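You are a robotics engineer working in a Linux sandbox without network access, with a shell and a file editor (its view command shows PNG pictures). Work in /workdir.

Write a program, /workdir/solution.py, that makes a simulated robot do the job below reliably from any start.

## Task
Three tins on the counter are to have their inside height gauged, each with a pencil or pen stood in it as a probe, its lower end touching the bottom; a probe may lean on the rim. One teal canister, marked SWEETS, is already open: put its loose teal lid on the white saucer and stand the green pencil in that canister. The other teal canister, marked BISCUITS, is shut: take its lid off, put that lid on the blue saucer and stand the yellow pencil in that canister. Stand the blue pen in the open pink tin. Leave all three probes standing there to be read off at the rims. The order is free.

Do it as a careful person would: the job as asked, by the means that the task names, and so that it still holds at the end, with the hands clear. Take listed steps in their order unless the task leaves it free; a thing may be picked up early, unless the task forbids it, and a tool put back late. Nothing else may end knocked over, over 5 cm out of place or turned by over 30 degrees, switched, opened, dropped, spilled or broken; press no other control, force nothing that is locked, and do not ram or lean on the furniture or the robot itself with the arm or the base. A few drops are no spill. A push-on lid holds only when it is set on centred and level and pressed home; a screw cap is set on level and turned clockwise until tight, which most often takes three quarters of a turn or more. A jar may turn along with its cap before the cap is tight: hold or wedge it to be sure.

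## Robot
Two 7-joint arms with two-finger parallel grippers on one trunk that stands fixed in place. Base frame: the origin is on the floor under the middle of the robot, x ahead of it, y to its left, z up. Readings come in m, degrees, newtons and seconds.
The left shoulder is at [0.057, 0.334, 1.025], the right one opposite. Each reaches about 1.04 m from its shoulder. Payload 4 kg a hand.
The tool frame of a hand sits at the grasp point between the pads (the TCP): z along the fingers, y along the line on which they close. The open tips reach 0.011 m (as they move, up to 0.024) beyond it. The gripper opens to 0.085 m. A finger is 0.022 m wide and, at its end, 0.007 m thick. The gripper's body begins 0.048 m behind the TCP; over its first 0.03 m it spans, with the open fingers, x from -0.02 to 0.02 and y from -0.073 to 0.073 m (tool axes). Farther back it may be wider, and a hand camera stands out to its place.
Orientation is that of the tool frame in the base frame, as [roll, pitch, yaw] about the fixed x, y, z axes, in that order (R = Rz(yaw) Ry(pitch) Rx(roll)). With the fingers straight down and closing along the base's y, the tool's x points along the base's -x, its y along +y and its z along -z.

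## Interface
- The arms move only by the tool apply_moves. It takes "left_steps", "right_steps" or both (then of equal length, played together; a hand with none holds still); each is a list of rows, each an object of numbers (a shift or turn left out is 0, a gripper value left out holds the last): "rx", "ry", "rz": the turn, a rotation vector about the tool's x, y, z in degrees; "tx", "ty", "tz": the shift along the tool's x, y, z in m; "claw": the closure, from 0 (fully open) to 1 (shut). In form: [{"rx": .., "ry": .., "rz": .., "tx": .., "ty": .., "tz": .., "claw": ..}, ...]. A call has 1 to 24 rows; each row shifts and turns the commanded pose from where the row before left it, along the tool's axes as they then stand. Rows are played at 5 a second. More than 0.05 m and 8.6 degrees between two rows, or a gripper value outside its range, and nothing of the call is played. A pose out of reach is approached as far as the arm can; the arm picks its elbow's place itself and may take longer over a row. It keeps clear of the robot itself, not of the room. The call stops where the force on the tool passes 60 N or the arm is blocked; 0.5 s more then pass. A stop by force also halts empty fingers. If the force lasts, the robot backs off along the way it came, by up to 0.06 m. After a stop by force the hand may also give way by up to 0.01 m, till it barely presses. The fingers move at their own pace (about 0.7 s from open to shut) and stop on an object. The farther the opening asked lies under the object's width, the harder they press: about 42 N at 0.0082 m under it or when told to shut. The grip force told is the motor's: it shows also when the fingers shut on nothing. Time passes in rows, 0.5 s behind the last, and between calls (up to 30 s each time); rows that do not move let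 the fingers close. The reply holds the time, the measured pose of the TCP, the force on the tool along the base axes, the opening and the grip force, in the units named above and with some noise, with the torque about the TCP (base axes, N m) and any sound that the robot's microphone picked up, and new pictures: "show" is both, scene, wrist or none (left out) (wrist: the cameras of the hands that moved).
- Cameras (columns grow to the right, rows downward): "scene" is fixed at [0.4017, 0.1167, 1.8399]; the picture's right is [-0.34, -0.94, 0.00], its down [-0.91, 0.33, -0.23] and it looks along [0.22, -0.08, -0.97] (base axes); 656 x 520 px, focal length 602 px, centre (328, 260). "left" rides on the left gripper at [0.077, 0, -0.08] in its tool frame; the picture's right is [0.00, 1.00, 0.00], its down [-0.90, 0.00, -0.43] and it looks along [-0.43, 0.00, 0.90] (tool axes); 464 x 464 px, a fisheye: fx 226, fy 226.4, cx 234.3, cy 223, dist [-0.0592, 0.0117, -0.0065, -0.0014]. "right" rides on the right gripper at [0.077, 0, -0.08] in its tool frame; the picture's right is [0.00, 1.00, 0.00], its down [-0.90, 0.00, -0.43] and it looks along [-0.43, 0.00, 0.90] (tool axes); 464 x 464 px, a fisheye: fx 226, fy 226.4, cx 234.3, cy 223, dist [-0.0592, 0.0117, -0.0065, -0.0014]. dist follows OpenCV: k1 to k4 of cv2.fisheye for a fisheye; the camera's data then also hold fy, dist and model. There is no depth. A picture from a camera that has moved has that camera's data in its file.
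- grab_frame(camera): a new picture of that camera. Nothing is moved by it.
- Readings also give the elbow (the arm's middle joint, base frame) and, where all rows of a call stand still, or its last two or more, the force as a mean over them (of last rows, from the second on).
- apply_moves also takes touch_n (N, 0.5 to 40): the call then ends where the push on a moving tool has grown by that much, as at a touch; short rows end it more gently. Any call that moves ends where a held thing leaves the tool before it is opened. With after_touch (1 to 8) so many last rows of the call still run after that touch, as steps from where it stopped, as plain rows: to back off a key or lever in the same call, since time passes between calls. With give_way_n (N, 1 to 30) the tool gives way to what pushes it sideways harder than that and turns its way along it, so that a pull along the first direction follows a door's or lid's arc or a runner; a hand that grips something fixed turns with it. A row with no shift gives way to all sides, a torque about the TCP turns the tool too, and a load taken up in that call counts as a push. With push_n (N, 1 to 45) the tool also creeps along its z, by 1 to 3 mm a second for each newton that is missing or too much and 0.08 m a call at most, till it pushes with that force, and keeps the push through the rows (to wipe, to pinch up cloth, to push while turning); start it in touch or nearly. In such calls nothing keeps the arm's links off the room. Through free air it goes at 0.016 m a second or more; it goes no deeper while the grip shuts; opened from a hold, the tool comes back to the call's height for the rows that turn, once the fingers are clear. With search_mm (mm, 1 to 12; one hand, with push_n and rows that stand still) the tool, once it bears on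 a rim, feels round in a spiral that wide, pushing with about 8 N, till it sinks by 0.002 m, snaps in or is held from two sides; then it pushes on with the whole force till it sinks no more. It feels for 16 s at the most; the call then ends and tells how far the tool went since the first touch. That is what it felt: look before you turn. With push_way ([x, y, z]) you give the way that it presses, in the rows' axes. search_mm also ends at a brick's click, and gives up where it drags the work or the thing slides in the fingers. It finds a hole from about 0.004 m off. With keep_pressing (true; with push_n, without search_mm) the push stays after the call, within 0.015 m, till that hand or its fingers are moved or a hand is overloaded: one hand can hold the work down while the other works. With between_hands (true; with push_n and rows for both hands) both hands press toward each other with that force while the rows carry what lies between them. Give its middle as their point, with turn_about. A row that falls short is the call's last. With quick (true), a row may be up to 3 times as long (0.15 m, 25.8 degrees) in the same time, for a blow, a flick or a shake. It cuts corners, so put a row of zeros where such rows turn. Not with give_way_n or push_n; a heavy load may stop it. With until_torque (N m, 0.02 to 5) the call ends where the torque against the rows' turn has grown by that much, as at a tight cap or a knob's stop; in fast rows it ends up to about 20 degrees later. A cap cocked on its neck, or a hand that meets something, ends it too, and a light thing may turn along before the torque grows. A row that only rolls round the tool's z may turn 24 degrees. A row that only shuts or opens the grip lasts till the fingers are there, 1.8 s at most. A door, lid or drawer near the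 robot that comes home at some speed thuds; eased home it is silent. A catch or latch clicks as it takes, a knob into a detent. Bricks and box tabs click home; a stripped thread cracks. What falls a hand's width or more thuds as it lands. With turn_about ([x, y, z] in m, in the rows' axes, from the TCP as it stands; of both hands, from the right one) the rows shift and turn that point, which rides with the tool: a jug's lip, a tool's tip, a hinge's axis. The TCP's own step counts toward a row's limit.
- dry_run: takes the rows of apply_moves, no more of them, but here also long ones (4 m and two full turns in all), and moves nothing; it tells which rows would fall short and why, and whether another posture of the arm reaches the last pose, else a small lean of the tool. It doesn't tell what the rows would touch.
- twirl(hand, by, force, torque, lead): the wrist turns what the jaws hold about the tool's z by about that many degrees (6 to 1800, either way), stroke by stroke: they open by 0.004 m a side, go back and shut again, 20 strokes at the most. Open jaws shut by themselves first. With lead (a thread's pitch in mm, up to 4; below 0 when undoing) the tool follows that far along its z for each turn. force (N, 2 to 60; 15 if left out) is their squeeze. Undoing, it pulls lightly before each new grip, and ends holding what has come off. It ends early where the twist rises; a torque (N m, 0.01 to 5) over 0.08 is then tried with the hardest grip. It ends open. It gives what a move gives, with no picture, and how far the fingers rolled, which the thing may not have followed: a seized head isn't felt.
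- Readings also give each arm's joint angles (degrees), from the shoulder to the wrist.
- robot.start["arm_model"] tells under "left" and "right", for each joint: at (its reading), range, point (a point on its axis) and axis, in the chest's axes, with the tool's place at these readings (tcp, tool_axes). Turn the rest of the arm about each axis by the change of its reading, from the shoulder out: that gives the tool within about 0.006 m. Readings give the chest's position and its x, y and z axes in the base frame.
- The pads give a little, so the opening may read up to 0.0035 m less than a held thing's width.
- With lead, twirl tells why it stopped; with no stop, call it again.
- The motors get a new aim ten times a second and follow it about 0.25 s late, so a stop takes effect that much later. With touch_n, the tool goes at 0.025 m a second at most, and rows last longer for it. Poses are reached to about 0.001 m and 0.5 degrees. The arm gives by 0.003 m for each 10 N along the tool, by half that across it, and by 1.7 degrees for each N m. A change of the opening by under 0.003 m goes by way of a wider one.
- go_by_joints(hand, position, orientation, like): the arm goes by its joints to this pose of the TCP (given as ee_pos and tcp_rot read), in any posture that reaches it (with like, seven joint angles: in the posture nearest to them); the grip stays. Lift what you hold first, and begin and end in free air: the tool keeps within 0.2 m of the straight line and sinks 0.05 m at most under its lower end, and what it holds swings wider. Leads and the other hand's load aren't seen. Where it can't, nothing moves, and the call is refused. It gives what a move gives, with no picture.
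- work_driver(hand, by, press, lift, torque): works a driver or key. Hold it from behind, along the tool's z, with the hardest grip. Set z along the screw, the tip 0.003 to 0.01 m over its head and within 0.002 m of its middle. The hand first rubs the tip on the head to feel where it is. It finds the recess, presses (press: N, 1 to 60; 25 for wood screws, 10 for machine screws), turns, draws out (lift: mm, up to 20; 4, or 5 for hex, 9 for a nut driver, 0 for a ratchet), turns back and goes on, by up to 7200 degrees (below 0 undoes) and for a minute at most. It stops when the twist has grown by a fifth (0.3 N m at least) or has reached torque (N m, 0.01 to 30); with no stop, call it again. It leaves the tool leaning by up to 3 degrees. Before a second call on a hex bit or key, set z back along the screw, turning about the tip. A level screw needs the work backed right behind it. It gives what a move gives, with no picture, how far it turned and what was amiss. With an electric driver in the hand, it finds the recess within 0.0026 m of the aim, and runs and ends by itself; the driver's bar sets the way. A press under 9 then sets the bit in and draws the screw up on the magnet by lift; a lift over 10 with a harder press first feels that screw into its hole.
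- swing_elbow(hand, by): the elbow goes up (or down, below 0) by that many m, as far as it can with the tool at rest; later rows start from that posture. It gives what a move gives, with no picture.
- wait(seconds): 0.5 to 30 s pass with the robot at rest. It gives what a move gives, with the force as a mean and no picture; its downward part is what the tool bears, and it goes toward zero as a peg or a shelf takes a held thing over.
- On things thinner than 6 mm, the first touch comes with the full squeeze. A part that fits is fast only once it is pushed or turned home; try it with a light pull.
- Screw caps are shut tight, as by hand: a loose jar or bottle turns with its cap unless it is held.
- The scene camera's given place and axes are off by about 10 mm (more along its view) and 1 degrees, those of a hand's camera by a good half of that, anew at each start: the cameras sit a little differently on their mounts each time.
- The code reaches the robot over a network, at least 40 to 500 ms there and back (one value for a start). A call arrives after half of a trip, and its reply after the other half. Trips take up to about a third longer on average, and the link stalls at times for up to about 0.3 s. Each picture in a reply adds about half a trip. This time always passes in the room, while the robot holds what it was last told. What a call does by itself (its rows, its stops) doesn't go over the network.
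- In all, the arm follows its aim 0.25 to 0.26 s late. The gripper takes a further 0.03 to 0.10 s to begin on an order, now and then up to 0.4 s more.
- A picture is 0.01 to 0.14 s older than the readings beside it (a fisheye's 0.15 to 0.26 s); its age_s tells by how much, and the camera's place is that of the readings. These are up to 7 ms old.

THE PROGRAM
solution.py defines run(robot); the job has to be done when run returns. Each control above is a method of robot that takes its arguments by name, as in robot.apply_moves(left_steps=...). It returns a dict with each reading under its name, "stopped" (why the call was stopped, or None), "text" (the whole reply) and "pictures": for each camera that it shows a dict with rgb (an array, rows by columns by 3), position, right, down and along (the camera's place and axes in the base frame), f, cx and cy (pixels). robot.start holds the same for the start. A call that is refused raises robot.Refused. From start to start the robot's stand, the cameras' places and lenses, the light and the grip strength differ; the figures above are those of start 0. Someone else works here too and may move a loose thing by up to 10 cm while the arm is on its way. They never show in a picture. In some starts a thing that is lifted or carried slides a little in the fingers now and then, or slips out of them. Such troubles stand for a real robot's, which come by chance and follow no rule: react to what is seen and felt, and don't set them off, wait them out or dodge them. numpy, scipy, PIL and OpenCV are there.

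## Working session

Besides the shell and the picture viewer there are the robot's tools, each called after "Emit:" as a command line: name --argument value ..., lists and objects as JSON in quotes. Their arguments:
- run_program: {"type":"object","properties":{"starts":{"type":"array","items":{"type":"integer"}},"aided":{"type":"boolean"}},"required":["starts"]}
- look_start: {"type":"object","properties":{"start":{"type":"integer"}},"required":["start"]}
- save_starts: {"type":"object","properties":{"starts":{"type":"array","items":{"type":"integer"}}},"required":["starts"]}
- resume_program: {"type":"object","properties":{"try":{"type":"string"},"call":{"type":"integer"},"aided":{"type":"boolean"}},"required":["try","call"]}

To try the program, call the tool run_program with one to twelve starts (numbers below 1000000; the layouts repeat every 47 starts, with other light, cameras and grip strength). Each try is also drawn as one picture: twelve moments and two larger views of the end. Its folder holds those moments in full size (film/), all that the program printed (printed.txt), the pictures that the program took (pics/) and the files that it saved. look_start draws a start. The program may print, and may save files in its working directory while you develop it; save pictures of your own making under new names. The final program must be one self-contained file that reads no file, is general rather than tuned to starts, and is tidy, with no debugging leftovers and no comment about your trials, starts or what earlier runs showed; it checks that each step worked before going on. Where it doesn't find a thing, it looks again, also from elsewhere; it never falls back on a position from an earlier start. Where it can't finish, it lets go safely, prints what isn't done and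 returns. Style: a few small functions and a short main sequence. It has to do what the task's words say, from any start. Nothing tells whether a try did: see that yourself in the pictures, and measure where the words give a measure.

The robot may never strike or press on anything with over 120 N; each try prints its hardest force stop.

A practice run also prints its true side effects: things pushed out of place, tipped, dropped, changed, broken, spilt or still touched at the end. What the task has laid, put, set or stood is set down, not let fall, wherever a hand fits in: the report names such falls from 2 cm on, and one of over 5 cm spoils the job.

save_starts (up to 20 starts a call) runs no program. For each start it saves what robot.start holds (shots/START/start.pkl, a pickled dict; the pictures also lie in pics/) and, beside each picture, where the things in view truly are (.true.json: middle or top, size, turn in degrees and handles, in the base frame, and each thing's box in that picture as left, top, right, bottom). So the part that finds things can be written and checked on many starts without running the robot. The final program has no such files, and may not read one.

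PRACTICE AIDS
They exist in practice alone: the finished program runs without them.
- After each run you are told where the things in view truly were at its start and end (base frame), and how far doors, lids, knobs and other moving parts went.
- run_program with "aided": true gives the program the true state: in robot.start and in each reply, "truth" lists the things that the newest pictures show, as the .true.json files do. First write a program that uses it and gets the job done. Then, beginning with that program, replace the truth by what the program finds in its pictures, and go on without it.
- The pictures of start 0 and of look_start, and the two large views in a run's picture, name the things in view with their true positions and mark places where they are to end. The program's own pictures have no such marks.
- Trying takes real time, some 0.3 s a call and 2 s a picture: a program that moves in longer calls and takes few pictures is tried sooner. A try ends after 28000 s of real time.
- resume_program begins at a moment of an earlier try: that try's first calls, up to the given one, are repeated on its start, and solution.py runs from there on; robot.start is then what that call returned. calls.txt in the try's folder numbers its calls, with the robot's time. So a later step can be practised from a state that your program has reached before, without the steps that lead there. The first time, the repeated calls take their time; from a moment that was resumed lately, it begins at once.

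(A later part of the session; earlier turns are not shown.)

```bash
cd /workdir; ls -la . dev runs
```

```text
.:
total 32
drwxr-xr-x  7 agent agent 4096 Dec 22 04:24 .
drwxr-xr-x 22 root  root  4096 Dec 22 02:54 ..
drwxr-xr-x  2 agent agent 4096 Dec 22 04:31 dev
drwxr-xr-x  2 agent agent 4096 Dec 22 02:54 pics
drwxr-xr-x 24 agent agent 4096 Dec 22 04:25 runs
drwxr-xr-x 38 agent agent 4096 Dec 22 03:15 shots
-rw-r--r--  1 agent agent 3451 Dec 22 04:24 solution.py
drwxr-xr-x  3 agent agent 4096 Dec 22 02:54 start0

dev:
total 11240
drwxr-xr-x 2 agent agent    4096 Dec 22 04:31 .
drwxr-xr-x 7 agent agent    4096 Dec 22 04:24 ..
-rw-r--r-- 1 agent agent    1269 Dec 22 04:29 cal.pkl
-rw-r--r-- 1 agent agent    3624 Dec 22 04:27 cam.py
-rw-r--r-- 1 agent agent    4053 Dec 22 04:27 cam2.py
-rw-r--r-- 1 agent agent     561 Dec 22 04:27 data.py
-rw-r--r-- 1 agent agent    2897 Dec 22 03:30 head.py
-rw-r--r-- 1 agent agent 3045938 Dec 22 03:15 m0.png
-rw-r--r-- 1 agent agent 3089812 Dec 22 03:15 m12.png
-rw-r--r-- 1 agent agent 3196127 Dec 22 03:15 m6.png
-rw-r--r-- 1 agent agent     788 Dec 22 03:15 mont.py
-rw-r--r-- 1 agent agent   13369 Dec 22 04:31 p1_see.py
-rw-r--r-- 1 agent agent     462 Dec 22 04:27 t_cal.py
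-rw-r--r-- 1 agent agent    2217 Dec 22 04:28 t_col.py
-rw-r--r-- 1 agent agent    1545 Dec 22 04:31 t_see.py
-rw-r--r-- 1 agent agent     996 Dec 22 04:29 t_strip.py
-rw-r--r-- 1 agent agent  724705 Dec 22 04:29 w.png
-rw-r--r-- 1 agent agent 1375104 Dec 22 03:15 z.png

runs:
total 96
drwxr-xr-x 24 agent agent 4096 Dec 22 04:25 .
drwxr-xr-x  7 agent agent 4096 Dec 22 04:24 ..
drwxr-xr-x  4 agent agent 4096 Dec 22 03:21 003_start0
drwxr-xr-x  4 agent agent 4096 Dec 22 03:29 004_start0
drwxr-xr-x  4 agent agent 4096 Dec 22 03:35 005_start0
drwxr-xr-x  4 agent agent 4096 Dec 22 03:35 005_start1
drwxr-xr-x  4 agent agent 4096 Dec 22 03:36 005_start2
drwxr-xr-x  4 agent agent 4096 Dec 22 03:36 005_start3
drwxr-xr-x  4 agent agent 4096 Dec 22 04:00 006_start0
drwxr-xr-x  4 agent agent 4096 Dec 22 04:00 006_start2
drwxr-xr-x  4 agent agent 4096 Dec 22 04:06 007_start0
drwxr-xr-x  4 agent agent 4096 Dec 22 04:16 008_start0
drwxr-xr-x  4 agent agent 4096 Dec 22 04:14 008_start2
drwxr-xr-x  4 agent agent 4096 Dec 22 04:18 008_start4
drwxr-xr-x  4 agent agent 4096 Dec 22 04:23 009_start1
drwxr-xr-x  4 agent agent 4096 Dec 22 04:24 009_start10
drwxr-xr-x  4 agent agent 4096 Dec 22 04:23 009_start11
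drwxr-xr-x  4 agent agent 4096 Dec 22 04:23 009_start2
drwxr-xr-x  4 agent agent 4096 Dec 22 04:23 009_start3
drwxr-xr-x  4 agent agent 4096 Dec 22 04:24 009_start9
drwxr-xr-x  4 agent agent 4096 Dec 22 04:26 010_start1
drwxr-xr-x  4 agent agent 4096 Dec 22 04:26 010_start10
drwxr-xr-x  4 agent agent 4096 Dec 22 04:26 010_start2
drwxr-xr-x  4 agent agent 4096 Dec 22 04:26 010_start9
```

```bash
cd /workdir; cat dev/p1_see.py
```

```text
"""Puts two lids on saucers and stands three probes in their tins."""
from dataclasses import dataclass
from itertools import combinations, product

import cv2
import numpy as np
from scipy.ndimage import gaussian_filter1d, maximum_filter, maximum_filter1d
from scipy.optimize import least_squares
from scipy.spatial.transform import Rotation

AHEAD, LEFT, UP = np.eye(3)
COUNTER_GUESS = 0.76
WORK_MIDDLE, WORK_HALF = (0.7, 0.0), (0.34, 0.62)

# Hue, its tolerance and the least saturation, with the counter taken as white.
HUES = {"teal": (183, 13, 0.10), "blue": (224, 14, 0.14), "green": (122, 30, 0.06), "yellow": (47, 9, 0.10),
        "wood": (31, 10, 0.18), "pink": (355, 20, 0.08)}
KNOB_HEIGHT, KNOB_OVER_RIM, LID_RADIUS = 0.039, 0.023, 0.0505


@dataclass(eq=False)
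class Dish:
    """A saucer or a tin. Its rim is a rounded square (a circle if corner == half); `at` is the rim's middle."""
    name: str
    colour: str
    half: float
    corner: float
    height: float
    at: np.ndarray = None
    turn: float = 0.0


@dataclass(eq=False)
class Lid:
    """`at` is the middle of the knob."""
    name: str
    at: np.ndarray = None


@dataclass(eq=False)
class Probe:
    """Bands are (colour, from, to), measured from the blunt end. `at` is its middle, `way` points to its tip."""
    name: str
    length: float
    radius: float
    bands: tuple
    at: np.ndarray = None
    way: np.ndarray = None


# ---------------------------------------------------------------- seeing

def unit(v):
    return v / max(np.linalg.norm(v), 1e-9)


def apart(a, b):
    """Distance in the plane of the counter."""
    return np.linalg.norm((np.asarray(a) - b)[..., :2], axis=-1)


def grid(middle, half, step, u=AHEAD, v=LEFT):
    a, b = (np.arange(-round(h / step), round(h / step) + 1) * step for h in half)
    return middle + a[:, None, None] * u + b[None, :, None] * v


def ring(radius):
    angles = np.linspace(0, 2 * np.pi, 72, endpoint=False)[:, None]
    return radius * (np.cos(angles) * AHEAD + np.sin(angles) * LEFT)


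class Camera:
    """The geometry of one picture, corrected by the camera's mounting error (shift, turn)."""

    def __init__(self, picture, mount=np.zeros(6)):
        axes = np.array([picture[k] for k in ("right", "down", "along")])
        self.position = np.array(picture["position"]) + mount[:3] @ axes
        self.axes = Rotation.from_rotvec(mount[3:]).as_matrix() @ axes
        self.focal = np.array([picture["f"], picture.get("fy", picture["f"])])
        self.centre = np.array([picture["cx"], picture["cy"]]) - 0.5
        self.lens = [*picture["dist"][::-1], 1] if "dist" in picture else None

    def bend(self, angle):
        return np.tan(angle) if self.lens is None else angle * np.polyval(self.lens, angle ** 2)

    def pixels(self, points):
        local = (points - self.position) @ self.axes.T
        side = np.linalg.norm(local[..., :2], axis=-1, keepdims=True) + 1e-9
        angle = np.minimum(np.arctan2(side, local[..., 2:]), 1.4)
        return self.centre + self.focal * local[..., :2] / side * self.bend(angle)

    def ray(self, pixel):
        offset = (pixel - self.centre) / self.focal
        angles = np.linspace(0, 1.3, 500)
        angle = np.interp(np.linalg.norm(offset), self.bend(angles), angles)
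        return np.array([*np.sin(angle) * unit(offset), np.cos(angle)]) @ self.axes

    def sample(self, image, points):
        uv = self.pixels(points).astype(np.float32)
        return cv2.remap(image, uv[..., 0], uv[..., 1], cv2.INTER_LINEAR)


class View(Camera):
    """A picture balanced on the counter's colour, with a map from 0 to 1 for each colour of interest."""

    def __init__(self, picture, mount, counter):
        super().__init__(picture, mount)
        self.counter = counter
        plain = self.sample(picture["rgb"], grid([*WORK_MIDDLE, counter], WORK_HALF, 0.01)).reshape(-1, 3) + 1.0
        light = plain.sum(axis=1)
        self.rgb = (picture["rgb"] / np.median(plain[light >= 0.75 * np.percentile(light, 98)], axis=0)).astype("f")
        hue, sat, val = cv2.split(cv2.cvtColor(self.rgb, cv2.COLOR_RGB2HSV))
        self.maps = {name: np.clip(2 - np.abs((hue - mid + 180) % 360 - 180) / wide * 1.5, 0, 1)
                     * np.clip((sat - least) / 0.1, 0, 1) * (val > 0.13) for name, (mid, wide, least) in HUES.items()}
        self.maps["dark"] = np.clip((0.58 - val) / 0.12, 0, 1) * np.clip((0.4 - sat) / 0.1, 0, 1) * (val > 0.04)
        self.maps["white"] = np.clip((val - 0.7) / 0.15, 0, 1) * np.clip((0.17 - sat) / 0.05, 0, 1)

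    def share(self, colour, points):
        return self.sample(self.maps[colour], points)


def shared_marks(shots):
    """Rays (in camera axes) to marks that two pictures both show, as (index, index, rays, rays)."""
    plane, marks = grid([0.78, 0, COUNTER_GUESS], (0.34, 0.55), 0.0015), []
    sift = cv2.SIFT_create(contrastThreshold=0.02, enable_precise_upscale=True)
    for _, picture in shots:
        camera = Camera(picture)
        keys, looks = sift.detectAndCompute(camera.sample(picture["rgb"], plane), None)
        spots = plane[0, 0] + 0.0015 * np.array([(key.pt[1], key.pt[0], 0) for key in keys]).reshape(-1, 3)
        marks.append((spots, (spots - camera.position) @ camera.axes.T, looks))
    for (i, one), (j, other) in combinations([m for m in enumerate(marks) if len(m[1][0]) > 1], 2):
        found = [(m.queryIdx, m.trainIdx) for m, n in cv2.BFMatcher().knnMatch(one[2], other[2], k=2)
                 if m.distance < 0.8 * n.distance and apart(one[0][m.queryIdx], other[0][m.trainIdx]) < 0.05]
        if found:
            a, b = np.array(found).T
            yield i, j, one[1][a], other[1][b]


def calibrate(shots):
    """Fits each camera's mounting error so that rays to shared marks meet; also gives the counter's height."""
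    names, pairs = sorted({name for name, _ in shots}), list(shared_marks(shots))
    spread = np.repeat([0.006, 0.012], 3)

    def mounts(x):
        return dict(zip(names, x.reshape(-1, 6) * spread))

    def meetings(x):
        cameras, rows = [Camera(picture, mounts(x)[name]) for name, picture in shots], []
        for i, j, a, b in pairs:
            u, v, base = a @ cameras[i].axes, b @ cameras[j].axes, cameras[j].position - cameras[i].position
            normal = np.cross(u, v)
            size = np.linalg.norm(normal, axis=1) + 1e-9
            height = cameras[i].position[2] + u[:, 2] * np.sum(np.cross(base, v) * normal, axis=1) / size ** 2
            rows.append(np.column_stack([normal @ base / size, height]))
        return np.vstack(rows).T

    x = np.zeros(6 * len(names))
    for scale in (6, 2, 0.7):
        x = least_squares(lambda x: np.r_[meetings(x)[0] / 0.001, np.tile(0.25 * x, 24)], x,
                          loss="cauchy", f_scale=scale, max_nfev=25).x
    gaps, heights = meetings(x)
    levels = COUNTER_GUESS + np.arange(-0.06, 0.06, 0.0005)
    votes = np.exp(-((heights[np.abs(gaps) < 0.001, None] - levels) / 0.002) ** 2).sum(axis=0)
    return mounts(x), levels[votes.argmax()] - 0.0005


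def rim_distance(dish, offsets, turn):
    """How far points lie outside (+) or inside (-) the rim, seen from above."""
    c, s = np.cos(turn), np.sin(turn)
    q = np.abs(offsets[..., :2] @ np.array([[c, -s], [s, c]])) - (dish.half - dish.corner)
    return np.linalg.norm(np.maximum(q, 0), axis=-1) + np.minimum(q.max(axis=-1), 0) - dish.corner


def wall_fits(view, dish, at):
    """Whether the tin's outside, where this view shows it, has the tin's colour."""
    outward = ring(1.0)
    wall = at + dish.half * outward - np.linspace(0.3, 0.8, 6)[:, None, None] * dish.height * UP
    facing = outward @ unit(view.position - wall.mean(axis=(0, 1))) - dish.half / np.linalg.norm(view.position - at)
    if np.sum(facing > 0.25) < 6:
        return True
    teal = view.share("teal", wall[:, facing > 0.25]).mean()
    return teal > 0.15 if dish.colour == "teal" else teal < 0.3


def sight_dish(view, dish, middle, half):
    """The best match of the rim's outline and of the colour just inside it: (score, place, turn)."""
    step, is_tin = 0.0015, dish.height > 0.05
    plane = grid([*middle[:2], view.counter + dish.height], np.add(half, 1.3 * dish.half), step)
    top = cv2.GaussianBlur(view.sample(view.rgb, plane), (0, 0), 0.8)
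    gx, gy = np.gradient(top, axis=(0, 1))
    strength = np.sum(gx ** 2 + gy ** 2, axis=-1) + (0.004 if is_tin else 0.0005)
    edges = np.sum(gx ** 2 - gy ** 2, axis=-1) / strength, np.sum(2 * gx * gy, axis=-1) / strength
    inside = view.share("dark" if is_tin else dish.colour, plane)
    patch, found = grid(np.zeros(3), [1.35 * dish.half] * 2, step), []
    for turn in np.radians(np.arange(-45, 45, 5) if dish.corner < dish.half else [0]):
        distance = rim_distance(dish, patch, turn)
        nx, ny = np.gradient(distance / step)
        line, band = np.exp(-(distance / 0.0015) ** 2), (distance < -0.002) & (distance > -0.2 * dish.half)
        edge = sum(cv2.filter2D(e, -1, k * line / line.sum()) for e, k in zip(edges, (nx ** 2 - ny ** 2, 2 * nx * ny)))
        score = edge * np.clip(cv2.filter2D(inside, -1, band / band.sum()) / 0.6, 0, 1)
        score[np.any(np.abs(plane[..., :2] - middle[:2]) > half, axis=-1)] = 0
        peaks = np.argwhere((score == maximum_filter(score, 21)) & (score > 0.2))
        found += [(score[i, j], plane[i, j], turn) for i, j in peaks]
    found.sort(key=lambda f: -f[0])
    return next((f for f in found if not is_tin or wall_fits(view, dish, f[1])), None)


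def sight_lids(view):
    """Each wooden knob within a teal disc, as (score, place); the disc's size gives its distance."""
    count, labels, stats, pixels = cv2.connectedComponentsWithStats(np.uint8(view.maps["wood"] > 0.5))
    for label in np.flatnonzero((stats[:, 4] > 15) & (stats[:, 4] < 2500)):
        ray = view.ray(pixels[label])
        if ray[2] > -0.5:
            continue
        heights = view.counter + KNOB_HEIGHT + np.arange(-0.02, 0.17, 0.001)
        knobs = view.position + np.outer((heights - view.position[2]) / ray[2], ray)
        rims = (knobs - KNOB_OVER_RIM * UP)[:, None]
        inner, outer = (view.share("teal", rims + ring(LID_RADIUS + d)).mean(axis=1) for d in (-0.003, 0.003))
        scores = gaussian_filter1d(inner - outer, 3)
        best = scores.argmax()
        collar = view.share("teal", knobs[best] + ring(0.018)[None]).mean()
        if scores[best] > 0.2 and collar > 0.4 and view.share("wood", knobs[best] + ring(0.006)[None]).mean() > 0.5:
            yield scores[best], knobs[best]


def streaks(view, probe, plane, step):
    """The probe's colour in a plane, less all patches of it that are too wide to be the probe."""
    share = view.share(probe.bands[0][0], plane)
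    disc = cv2.getStructuringElement(cv2.MORPH_ELLIPSE, (round(0.011 / step) * 2 + 1,) * 2)
    return cv2.morphologyEx(share, cv2.MORPH_TOPHAT, disc)


def fit_probe(view, probe, at, way, normal):
    """Refines a rough line in the plane with this normal, and slides the probe's bands along it."""
    step = 0.001
    for width in (0.012, 0.008):
        strip = grid(at, (0.6 * probe.length, 0.024), step, way, np.cross(normal, way))
        near = np.abs((strip - at) @ np.cross(normal, way)) < width
        weights = (streaks(view, probe, strip, step) * near).ravel() + 1e-9
        at = np.average(strip.reshape(-1, 3), axis=0, weights=weights)
        way = np.linalg.eigh(np.cov(strip.reshape(-1, 3).T, aweights=weights))[1][:, -1]
    fits, along = [], np.arange(-0.012, probe.length + 0.012, step)
    for way in (way, -way):
        strip = grid(at, (probe.length, 0.003), step, way, np.cross(normal, way))
        total = 0
        for colour, begin, end in probe.bands:
            share = view.share(colour, strip).max(axis=1)
            band = (along >= begin) & (along < end)
            beside = ~band & (along > begin - 0.012) & (along < end + 0.012)
            total = total + np.correlate(share, 1.0 * band - 0.7 * beside, "valid")
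        best = gaussian_filter1d(total, 1.5).argmax()
        middle = at + way * (best * step + 0.012 - probe.length / 2)
        fits.append((total[best] * step / sum(end - begin for _, begin, end in probe.bands), middle, way))
    return max(fits, key=lambda f: f[0])


def sight_probe(view, probe, middle, half, u=AHEAD, v=LEFT, turns=range(0, 180, 3)):
    """The best match of the probe in the plane spanned by u and v: (score, place, way)."""
    step, (_, begin, end) = 0.002, probe.bands[0]
    plane = grid(middle, np.add(half, probe.length / 2), step, u, v)
    share, patch = streaks(view, probe, plane, step), grid(np.zeros(3), [(end - begin) / 2] * 2, step)
    found = []
    for turn in np.radians(turns):
        way = np.array([np.cos(turn), np.sin(turn), 0])
        line = np.exp(-(patch @ np.cross(UP, way) / 0.002) ** 2) * (np.abs(patch @ way) < (end - begin) / 2)
        score = cv2.filter2D(share, -1, line / line.sum())
        best = np.unravel_index(score.argmax(), score.shape)
        found.append((score[best], plane[best], way[0] * u + way[1] * v))
    found.sort(key=lambda f: -f[0])
    rough = [f for k, f in enumerate(found) if f[0] > 0.2 and all(np.linalg.norm(f[1] - g[1]) > 0.04 for g in found[:k])]
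    return max((fit_probe(view, probe, at, way, np.cross(u, v)) for _, at, way in rough[:3]),
               key=lambda f: f[0], default=None)
```

```bash
cd /workdir; cat dev/head.py; echo ------; cat dev/t_see.py; echo -----; cat dev/data.py; echo ----; cat dev/mont.py; echo ----; cat solution.py | tail -60
```

```text
import pickle
import numpy as np
from scipy.spatial.transform import Rotation as Ro

LOG=[]
def frame(heading, tilt, roll=0.0):
    h, t = np.radians([heading, tilt])
    z = np.array([np.sin(t)*np.cos(h), np.sin(t)*np.sin(h), -np.cos(t)])
    x = np.array([np.cos(t)*np.cos(h), np.cos(t)*np.sin(h), np.sin(t)])
    return np.column_stack([x, np.cross(z, x), z]) @ Ro.from_euler('z', roll, degrees=True).as_matrix()

class Hand:
    def __init__(s, robot, side):
        s.r, s.side, s.last = robot, side, robot.start
        s.sign = 1 if side=='left' else -1
        s.cp,s.cR=s.p,s.R
    @property
    def p(s): return np.array(s.last[s.side+'_ee_pos'])
    @property
    def R(s): return Ro.from_euler('xyz', s.last[s.side+'_tcp_rot'], degrees=True).as_matrix()
    def heading(s, p): return np.degrees(np.arctan2(p[1]-s.sign*0.334, p[0]-0.057))
    def rows(s, p1, R1, step=0.03, about=np.zeros(3)):
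        p0, R0 = s.cp, s.cR
        ax = np.cross(R0[:,2], R1[:,2]); n=np.linalg.norm(ax)
        swing = ax/max(n,1e-9)*np.arctan2(n, R0[:,2]@R1[:,2])
        tw = Ro.from_matrix((Ro.from_rotvec(swing).as_matrix()@R0).T@R1).as_rotvec(degrees=True)[2]
        j7 = s.last[s.side+'_joint angles'][6]
        if abs(j7+s.sign*tw)>215: tw -= 360*np.sign(tw)
        n = int(np.ceil(max(np.linalg.norm(p1-p0)/step, np.hypot(np.degrees(np.linalg.norm(swing)), tw)/7.5, 1)))
        out=[]; p,R=p0,R0
        for k in range(1,n+1):
            u=k/n
            q=p0+(p1-p0)*u; Q=Ro.from_rotvec(swing*u).as_matrix()@R0@Ro.from_euler('z',tw*u,degrees=True).as_matrix()
            out.append(dict(zip(('tx','ty','tz','rx','ry','rz'), map(float,[*(R.T@(q-p)), *Ro.from_matrix(R.T@Q).as_rotvec(degrees=True)]))))
            p,R=q,Q
        return out
    def play(s, rows, **kw):
        for i in range(0,len(rows),24):
            s.last = s.r.apply_moves(**{s.side+'_steps': rows[i:i+24]}, **kw)
            if s.last['stopped']: break
        L=s.last
        if 0: print(s.side[0], 't',L['t'], L[s.side+'_ee_pos'], L[s.side+'_tcp_rot'], 'F',L[s.side+'_force'],'w',L[s.side+'_width'],L[s.side+'_gripper_force'], 'J',np.round(L[s.side+'_joint angles']).astype(int), (L['stopped'] or '')[:60], [k for k in L if 'short' in k or 'sound' in k])
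    def go(s, p, R=None, step=0.03, **kw):
        R = s.cR if R is None else R
        s.play(s.rows(np.array(p), R, step), **kw)
        s.cp,s.cR=(s.p,s.R) if s.last['stopped'] else (np.array(p),R)
        if 0: print('    err', np.round((s.p-p)*1000,1), round(np.degrees(Ro.from_matrix(s.R.T@R).magnitude()),2))
    def claw(s,c): s.play([{'claw':c}])
    def snap(s, tag, cam=None):
        r=s.r.grab_frame(camera=cam or s.side)
        LOG.append((tag,{k:v for k,v in r.items()}))
        if 0: print('   ',tag,[(t['name'],t['centre'],t['yaw'],t['tilt'],t['foot_top_z']) for t in r.get('truth',[]) if t['name'] in('pencil','pen')])
        return r

------
import pickle,sys,time
from p1_see import *
from data import *
cal=pickle.load(open('cal.pkl','rb'))
pencil=lambda c:Probe(c,0.172,0.004,((c,0.023,0.159),('pink',0.0,0.009)))
TH=dict(sweets=Dish('s','teal',0.047,0.047,0.15),tea=Dish('t','pink',0.0355,0.012,0.113),white=Dish('w','white',0.0745,0.0745,0.019),blue=Dish('b','blue',0.0745,0.0745,0.019),green=pencil('green'),yellow=pencil('yellow'),pen=Probe('pen',0.142,0.005,(('blue',0.008,0.091),('dark',0.091,0.124))))
def one(v,T):
    o=''
    for k,t in TH.items():
        if isinstance(t,Dish): r=sight_dish(v,t,np.array(WORK_MIDDLE),WORK_HALF)
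        else: r=sight_probe(v,t,np.array([*WORK_MIDDLE,v.counter+t.radius]),WORK_HALF)
        if r is None: o+=f'|{k[:2]} -      '; continue
        e=(r[1][:2]-T[k])*1000
        o+=f'|{k[:2]} {r[0]:.2f}'+(f' {e[0]:.0f},{e[1]:.0f}' if np.abs(e).max()<40 else ' XX')+('R' if isinstance(t,Probe) and r[2][0]<0.99 else '')
    for sc,p in sight_lids(v):
        e=min([(p-[*T['lid'],.799])*1000,(p-[*T['biscuits'],.935])*1000],key=np.linalg.norm); o+=f'|L{sc:.2f} {e[0]:.0f},{e[1]:.0f},{e[2]:.0f}'
    return o
if __name__=='__main__':
  if sys.argv[1]=='h':
    for s in map(int,sys.argv[2:]):
        P=pics(f'010_start{s}'); m,z=calibrate([p[:2] for p in P[3:]]); T=truth(s); print(s,z)
        for n,p,f in P[3:]: print(n[0],one(View(p,m[n],z),T))
  else:
    for s in range(int(sys.argv[2]),int(sys.argv[3])):
        d=pickle.load(open(f'../shots/{s}/start.pkl','rb')); print(s,one(View(d['pictures']['scene'],np.zeros(6),0.76),truth(s)))
-----
import glob,json,os,cv2,numpy as np
def load(f):
    p=json.load(open(f[:-4]+'.json')); p['rgb']=cv2.imread(f)[...,::-1].copy(); return p
def pics(run):
    return [(os.path.basename(f)[4:-4],load(f),f) for f in sorted(glob.glob(f'/workdir/runs/{run}/pics/*.png'))]
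OFFS={0:(0.05,0),1:(0,0.05),2:(-0.05,0),3:(0,-0.05),4:(0,0)}
BASE=dict(biscuits=(.74,.19),sweets=(.71,-.13),tea=(.75,.03),lid=(.57,-.23),white=(.66,-.36),blue=(.65,.38),yellow=(.57,.11),green=(.57,-.08),pen=(.56,.02))
def truth(start): return {k:np.add(v,OFFS[start%5]) for k,v in BASE.items()}
----
import sys, cv2, numpy as np
def mont(files,out,cols,scale=1.0,labels=None):
    ims=[cv2.imread(f) if isinstance(f,str) else f for f in files]
    ims=[cv2.resize(i,None,fx=scale,fy=scale,interpolation=cv2.INTER_AREA if scale<1 else cv2.INTER_CUBIC) for i in ims]
    h=max(i.shape[0] for i in ims); w=max(i.shape[1] for i in ims)
    rows=(len(ims)+cols-1)//cols
    M=np.zeros((rows*h,cols*w,3),np.uint8)
    for k,i in enumerate(ims):
        i=i.copy()
        if labels: cv2.putText(i,str(labels[k]),(4,16),0,0.55,(0,0,255),2)
        M[k//cols*h:k//cols*h+i.shape[0],k%cols*w:k%cols*w+i.shape[1]]=i
    cv2.imwrite(out,M)
if __name__=='__main__':
    import os
    mont(sys.argv[4:],sys.argv[1],int(sys.argv[2]),float(sys.argv[3]),[os.path.basename(f)[:-4] for f in sys.argv[4:]])
----

LOG=[]
def frame(heading, tilt, roll=0.0):
    h, t = np.radians([heading, tilt])
    z = np.array([np.sin(t)*np.cos(h), np.sin(t)*np.sin(h), -np.cos(t)])
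    x = np.array([np.cos(t)*np.cos(h), np.cos(t)*np.sin(h), np.sin(t)])
    return np.column_stack([x, np.cross(z, x), z]) @ Ro.from_euler('z', roll, degrees=True).as_matrix()

class Hand:
    def __init__(s, robot, side):
        s.r, s.side, s.last = robot, side, robot.start
        s.sign = 1 if side=='left' else -1
        s.cp,s.cR=s.p,s.R
    @property
    def p(s): return np.array(s.last[s.side+'_ee_pos'])
    @property
    def R(s): return Ro.from_euler('xyz', s.last[s.side+'_tcp_rot'], degrees=True).as_matrix()
    def heading(s, p): return np.degrees(np.arctan2(p[1]-s.sign*0.334, p[0]-0.057))
    def rows(s, p1, R1, step=0.03, about=np.zeros(3)):
        p0, R0 = s.cp, s.cR
        ax = np.cross(R0[:,2], R1[:,2]); n=np.linalg.norm(ax)
        swing = ax/max(n,1e-9)*np.arctan2(n, R0[:,2]@R1[:,2])
        tw = Ro.from_matrix((Ro.from_rotvec(swing).as_matrix()@R0).T@R1).as_rotvec(degrees=True)[2]
        j7 = s.last[s.side+'_joint angles'][6]
        if abs(j7+s.sign*tw)>215: tw -= 360*np.sign(tw)
        n = int(np.ceil(max(np.linalg.norm(p1-p0)/step, np.hypot(np.degrees(np.linalg.norm(swing)), tw)/7.5, 1)))
        out=[]; p,R=p0,R0
        for k in range(1,n+1):
            u=k/n
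            q=p0+(p1-p0)*u; Q=Ro.from_rotvec(swing*u).as_matrix()@R0@Ro.from_euler('z',tw*u,degrees=True).as_matrix()
            out.append(dict(zip(('tx','ty','tz','rx','ry','rz'), map(float,[*(R.T@(q-p)), *Ro.from_matrix(R.T@Q).as_rotvec(degrees=True)]))))
            p,R=q,Q
        return out
    def play(s, rows, **kw):
        for i in range(0,len(rows),24):
            s.last = s.r.apply_moves(**{s.side+'_steps': rows[i:i+24]}, **kw)
            if s.last['stopped']: break
        L=s.last
        if 0: print(s.side[0], 't',L['t'], L[s.side+'_ee_pos'], L[s.side+'_tcp_rot'], 'F',L[s.side+'_force'],'w',L[s.side+'_width'],L[s.side+'_gripper_force'], 'J',np.round(L[s.side+'_joint angles']).astype(int), (L['stopped'] or '')[:60], [k for k in L if 'short' in k or 'sound' in k])
    def go(s, p, R=None, step=0.03, **kw):
        R = s.cR if R is None else R
        s.play(s.rows(np.array(p), R, step), **kw)
        s.cp,s.cR=(s.p,s.R) if s.last['stopped'] else (np.array(p),R)
        if 0: print('    err', np.round((s.p-p)*1000,1), round(np.degrees(Ro.from_matrix(s.R.T@R).magnitude()),2))
    def claw(s,c): s.play([{'claw':c}])
    def snap(s, tag, cam=None):
        r=s.r.grab_frame(camera=cam or s.side)
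        LOG.append((tag,{k:v for k,v in r.items()}))
        if 0: print('   ',tag,[(t['name'],t['centre'],t['yaw'],t['tilt'],t['foot_top_z']) for t in r.get('truth',[]) if t['name'] in('pencil','pen')])
        return r

def run(robot):
    L,Rr=Hand(robot,'left'),Hand(robot,'right')
    for h in (Rr,L):
        s=h.sign
        h.go([0.5,s*0.22,1.12],frame(0,0,180)); 
        for p,R in (([0.58,s*0.14,1.06],frame(0,0,180)),([0.60,s*0.10,1.05],frame(-s*20,20,s*100)),([0.64,s*0.12,1.05],frame(-s*15,20,s*10)),([0.60,s*0.2,1.05],frame(-s*30,50,-s*30)),([0.62,s*0.34,1.05],frame(0,25,0)),([0.50,s*0.0,1.05],frame(-s*35,35,0))):
            h.go(p,R); h.snap('cal'); assert np.linalg.norm(h.p-p)<0.01
        h.go([0.42,s*0.4,1.1],frame(0,30,0))
    h.snap('scene','scene')
```

```bash
cd /workdir; ls runs/008_start4 runs/008_start4/film; cat runs/008_start4/calls.txt | head -70; ls start0/pics; cat start0/pics/000_scene.true.json 2>/dev/null | head -c 3000; ls shots/0 shots/0/pics
```

```text
runs/008_start4:
calls.txt
film
film.png
pics
printed.txt
solution.py

runs/008_start4/film:
00_0s.png
01_12s.png
02_29s.png
03_52s.png
04_78s.png
05_103s.png
06_119s.png
07_147s.png
08_189s.png
09_223s.png
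10_269s.png
11_334s.png
1 0.1 s grab_frame
2 1.2 s apply_moves
3 3.0 s apply_moves
4 4.5 s apply_moves
5 5.9 s apply_moves
6 6.0 s grab_frame
7 7.3 s apply_moves
8 10.4 s apply_moves
9 11.6 s apply_moves
10 12.4 s apply_moves
11 14.0 s apply_moves
12 14.9 s apply_moves
13 15.9 s apply_moves
14 16.9 s apply_moves
15 17.0 s grab_frame
16 18.1 s apply_moves
17 21.2 s apply_moves
18 23.6 s apply_moves
19 24.9 s apply_moves
20 27.1 s apply_moves
21 27.2 s grab_frame
22 29.3 s apply_moves
23 31.3 s apply_moves
24 31.4 s grab_frame
25 34.3 s apply_moves
26 39.8 s apply_moves
27 40.6 s apply_moves
28 40.8 s grab_frame
29 46.2 s apply_moves
30 47.0 s apply_moves
31 52.3 s apply_moves
32 52.4 s grab_frame
33 53.3 s apply_moves
34 53.4 s grab_frame
35 55.5 s apply_moves
36 57.5 s apply_moves
37 57.6 s grab_frame
38 60.5 s apply_moves
39 66.0 s apply_moves
40 66.8 s apply_moves
41 66.9 s grab_frame
42 72.4 s apply_moves
43 73.2 s apply_moves
44 77.2 s apply_moves
45 77.3 s grab_frame
46 78.2 s apply_moves
47 78.3 s grab_frame
48 80.4 s apply_moves
49 82.4 s apply_moves
50 82.5 s grab_frame
51 85.4 s apply_moves
52 90.9 s apply_moves
53 91.7 s apply_moves
54 91.8 s grab_frame
55 97.3 s apply_moves
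56 98.1 s apply_moves
57 102.8 s apply_moves
58 102.9 s grab_frame
59 104.8 s apply_moves
60 106.0 s apply_moves
61 108.8 s apply_moves
62 111.2 s apply_moves
63 111.3 s grab_frame
64 112.4 s apply_moves
65 115.4 s apply_moves
66 117.5 s apply_moves
67 119.0 s apply_moves
68 119.1 s grab_frame
69 120.4 s apply_moves
70 123.5 s apply_moves
000_left.json
000_left.png
000_right.json
000_right.png
000_scene.json
000_scene.png
shots/0:
pics
start.pkl

shots/0/pics:
000_left.json
000_left.png
000_left.true.json
000_right.json
000_right.png
000_right.true.json
000_scene.json
000_scene.png
000_scene.true.json
```

View /workdir/runs/008_start4/film.png

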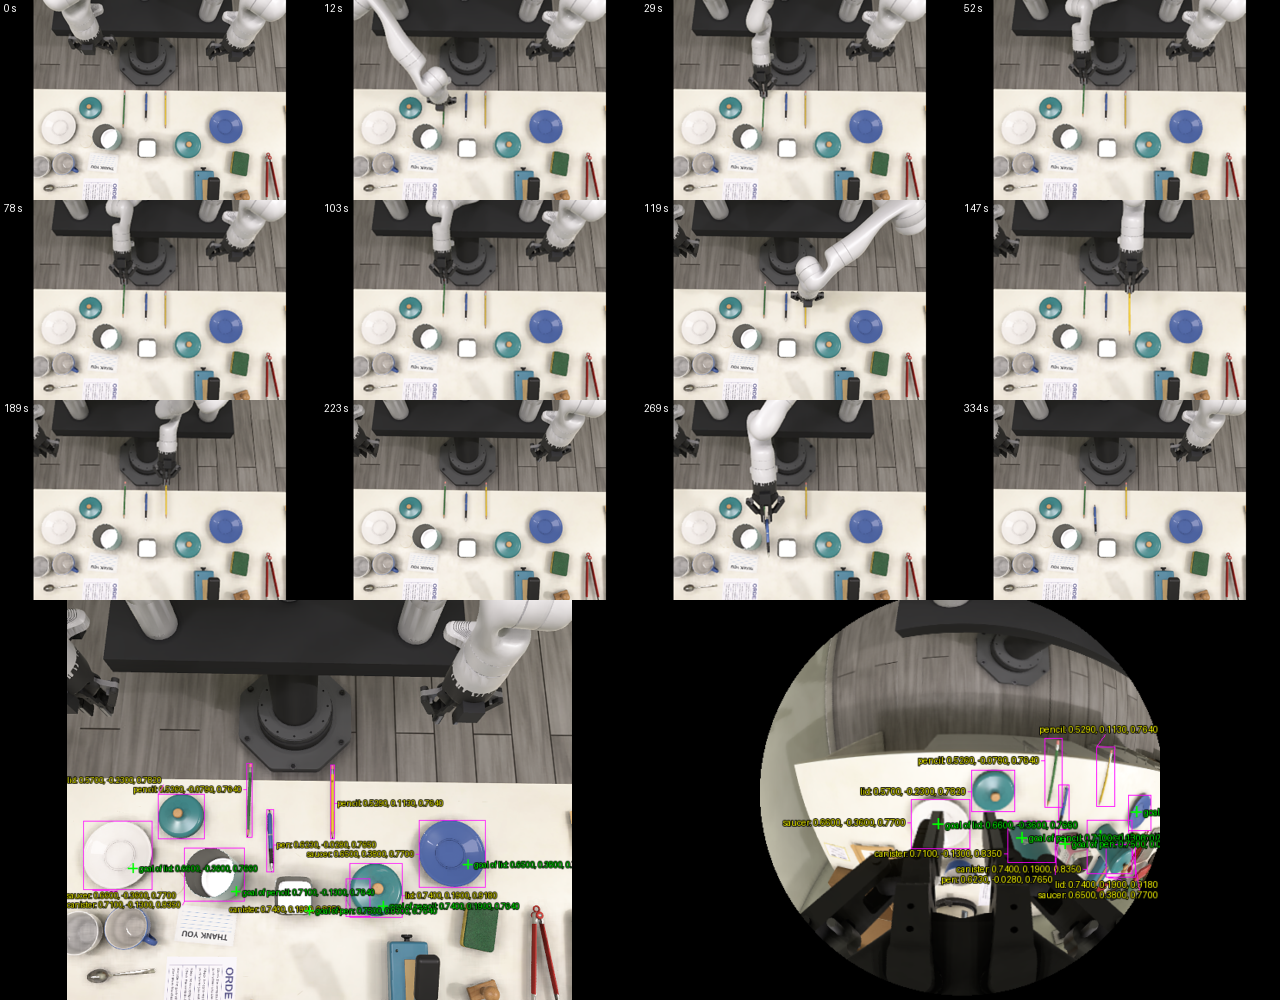

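```bash
cd /workdir; sed -n '/^def run/,$p' runs/005_start1/solution.py; echo ======; sed -n '/def snap/,$p' runs/004_start0/solution.py | tail -60; cat shots/0/pics/000_scene.true.json | head -c 2500
```

```text
def run(robot):
    L,Rr=Hand(robot,'left'),Hand(robot,'right')
    T=sorted(things(robot.start),key=lambda t:t['centre'][1])
    trial(Rr,T[0],30,0.012); trial(L,T[2],30,0.012); trial(L,T[1],30,0.012)
======
    def snap(s, tag, cam=None):
        r=s.r.grab_frame(camera=cam or s.side)
        LOG.append((tag,{k:v for k,v in r.items()}))
        print('   ',tag,[(t['name'],t['centre'],t['yaw'],t['tilt'],t['foot_top_z']) for t in r.get('truth',[]) if t['name'] in('pencil','pen')])
        return r

def probe(h, end, length, rad, tin, lean):
    a=30
    R=frame(0,a,180)
    C=np.array([0.011,0,0.024])
    s=0.012
    corner=np.array([end[0]+s,end[1],0.76])
    p=corner-R@C
    h.go([*h.cp[:2],1.0])
    h.go(p+[0,0,0.2],R); h.snap('pre')
    h.claw(0.65)
    h.go(p+[0,0,0.06]); h.snap('near')
    h.go(p+[0,0,0.008])
    h.go(p+[0,0,-0.008],step=0.001,touch_n=2.5)
    h.go(h.cp+[0,0,0.001]); h.snap('at')
    h.claw(1)
    tip=R.T@(np.array([end[0]+length,end[1],0.76+rad])-h.p)
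    print('tip',tip)
    h.go(h.cp+[0,0,0.03],step=0.006); h.snap('lift')
    h.go(h.cp+[0.03,0,0.22]); h.snap('high')
    psi=h.heading(tin)
    R=frame(psi,90-a-8)
    top=np.array([*tin,0.94])
    h.go([*(top-R@tip)[:2]-[0.12,0],1.1],R); h.snap('flipped')
    h.go(top-R@tip,R); h.snap('over'); h.snap('over','scene')
    foot=np.array([*tin,0.764])
    h.go(foot+[0,0,0.012]-R@tip,step=0.015); h.snap('in')
    R=frame(psi,90-a-lean)
    h.go(foot+[0,0,0.008]-R@tip,R,step=0.005)
    h.go(h.cp-[0,0,0.02],step=0.001,touch_n=2); h.snap('down')
    print('foot',h.p+h.R@tip)
    h.claw(0.78); h.snap('open')
    h.go(h.cp-R[:,2]*0.03+[0,0,0.02],step=0.01)
    h.go(h.cp+[0,0,0.07]); h.snap('after')
    h.go([0.55,h.sign*0.3,1.05],frame(0,30)); h.snap('after','scene')

def run(robot):
    L,Rr=Hand(robot,'left'),Hand(robot,'right')
    try:
        probe(Rr,[0.534,-0.08],0.172,0.004,np.array([0.76,-0.13]),14)
        probe(L,[0.534,0.11],0.172,0.004,np.array([0.791,0.189]),14)
        probe(L,[0.539,0.02],0.142,0.005,np.array([0.80,0.03]),14)
    finally:
        pickle.dump(LOG,open('log.pkl','wb'))
{"time_s": 0.0, "things": [{"name": "canister", "centre": [0.79, 0.19, 0.835], "size": [0.096, 0.096, 0.15], "yaw": -90.0, "tilt": 0, "foot_top_z": [0.76, 0.91], "box": [193, 196, 251, 247]}, {"name": "pencil", "centre": [0.62, 0.11, 0.764], "size": [0.172, 0.008, 0.008], "yaw": 0.0, "tilt": 0, "foot_top_z": [0.76, 0.768], "box": [280, 247, 314, 337]}, {"name": "pencil", "centre": [0.62, -0.08, 0.764], "size": [0.172, 0.008, 0.008], "yaw": 0.0, "tilt": 0, "foot_top_z": [0.76, 0.768], "box": [376, 213, 412, 301]}, {"name": "jar", "top": [0.76, -0.13, 0.764], "size": [0.068, 0.068], "yaw": -90.0}, {"name": "pen", "centre": [0.61, 0.02, 0.765], "size": [0.142, 0.012, 0.01], "yaw": 0.0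, "tilt": 0, "foot_top_z": [0.76, 0.77], "box": [330, 245, 358, 317]}, {"name": "lid", "centre": [0.62, -0.23, 0.782], "size": [0.101, 0.101, 0.044], "yaw": -90.0, "tilt": 0, "foot_top_z": [0.76, 0.804], "handles": [[0.62, -0.23, 0.799]], "box": [441, 202, 497, 256]}, {"name": "saucer", "top": [0.71, -0.36, 0.766], "size": [0.07, 0.07], "yaw": -90.0}, {"name": "lid", "centre": [0.79, 0.19, 0.918], "size": [0.101, 0.101, 0.044], "yaw": -90.0, "tilt": 0, "foot_top_z": [0.896, 0.94], "handles": [[0.79, 0.19, 0.935]], "box": [179, 167, 242, 227]}, {"name": "saucer", "top": [0.7, 0.38, 0.766], "size": [0.07, 0.07], "yaw": -90.0}, {"name": "saucer", "centre": [0.7, 0.38, 0.77], "size": [0.15, 0.148, 0.02], "yaw": -90.0, "tilt": 0, "foot_top_z": [0.76, 0.78], "box": [97, 259, 180, 342]}]}
```

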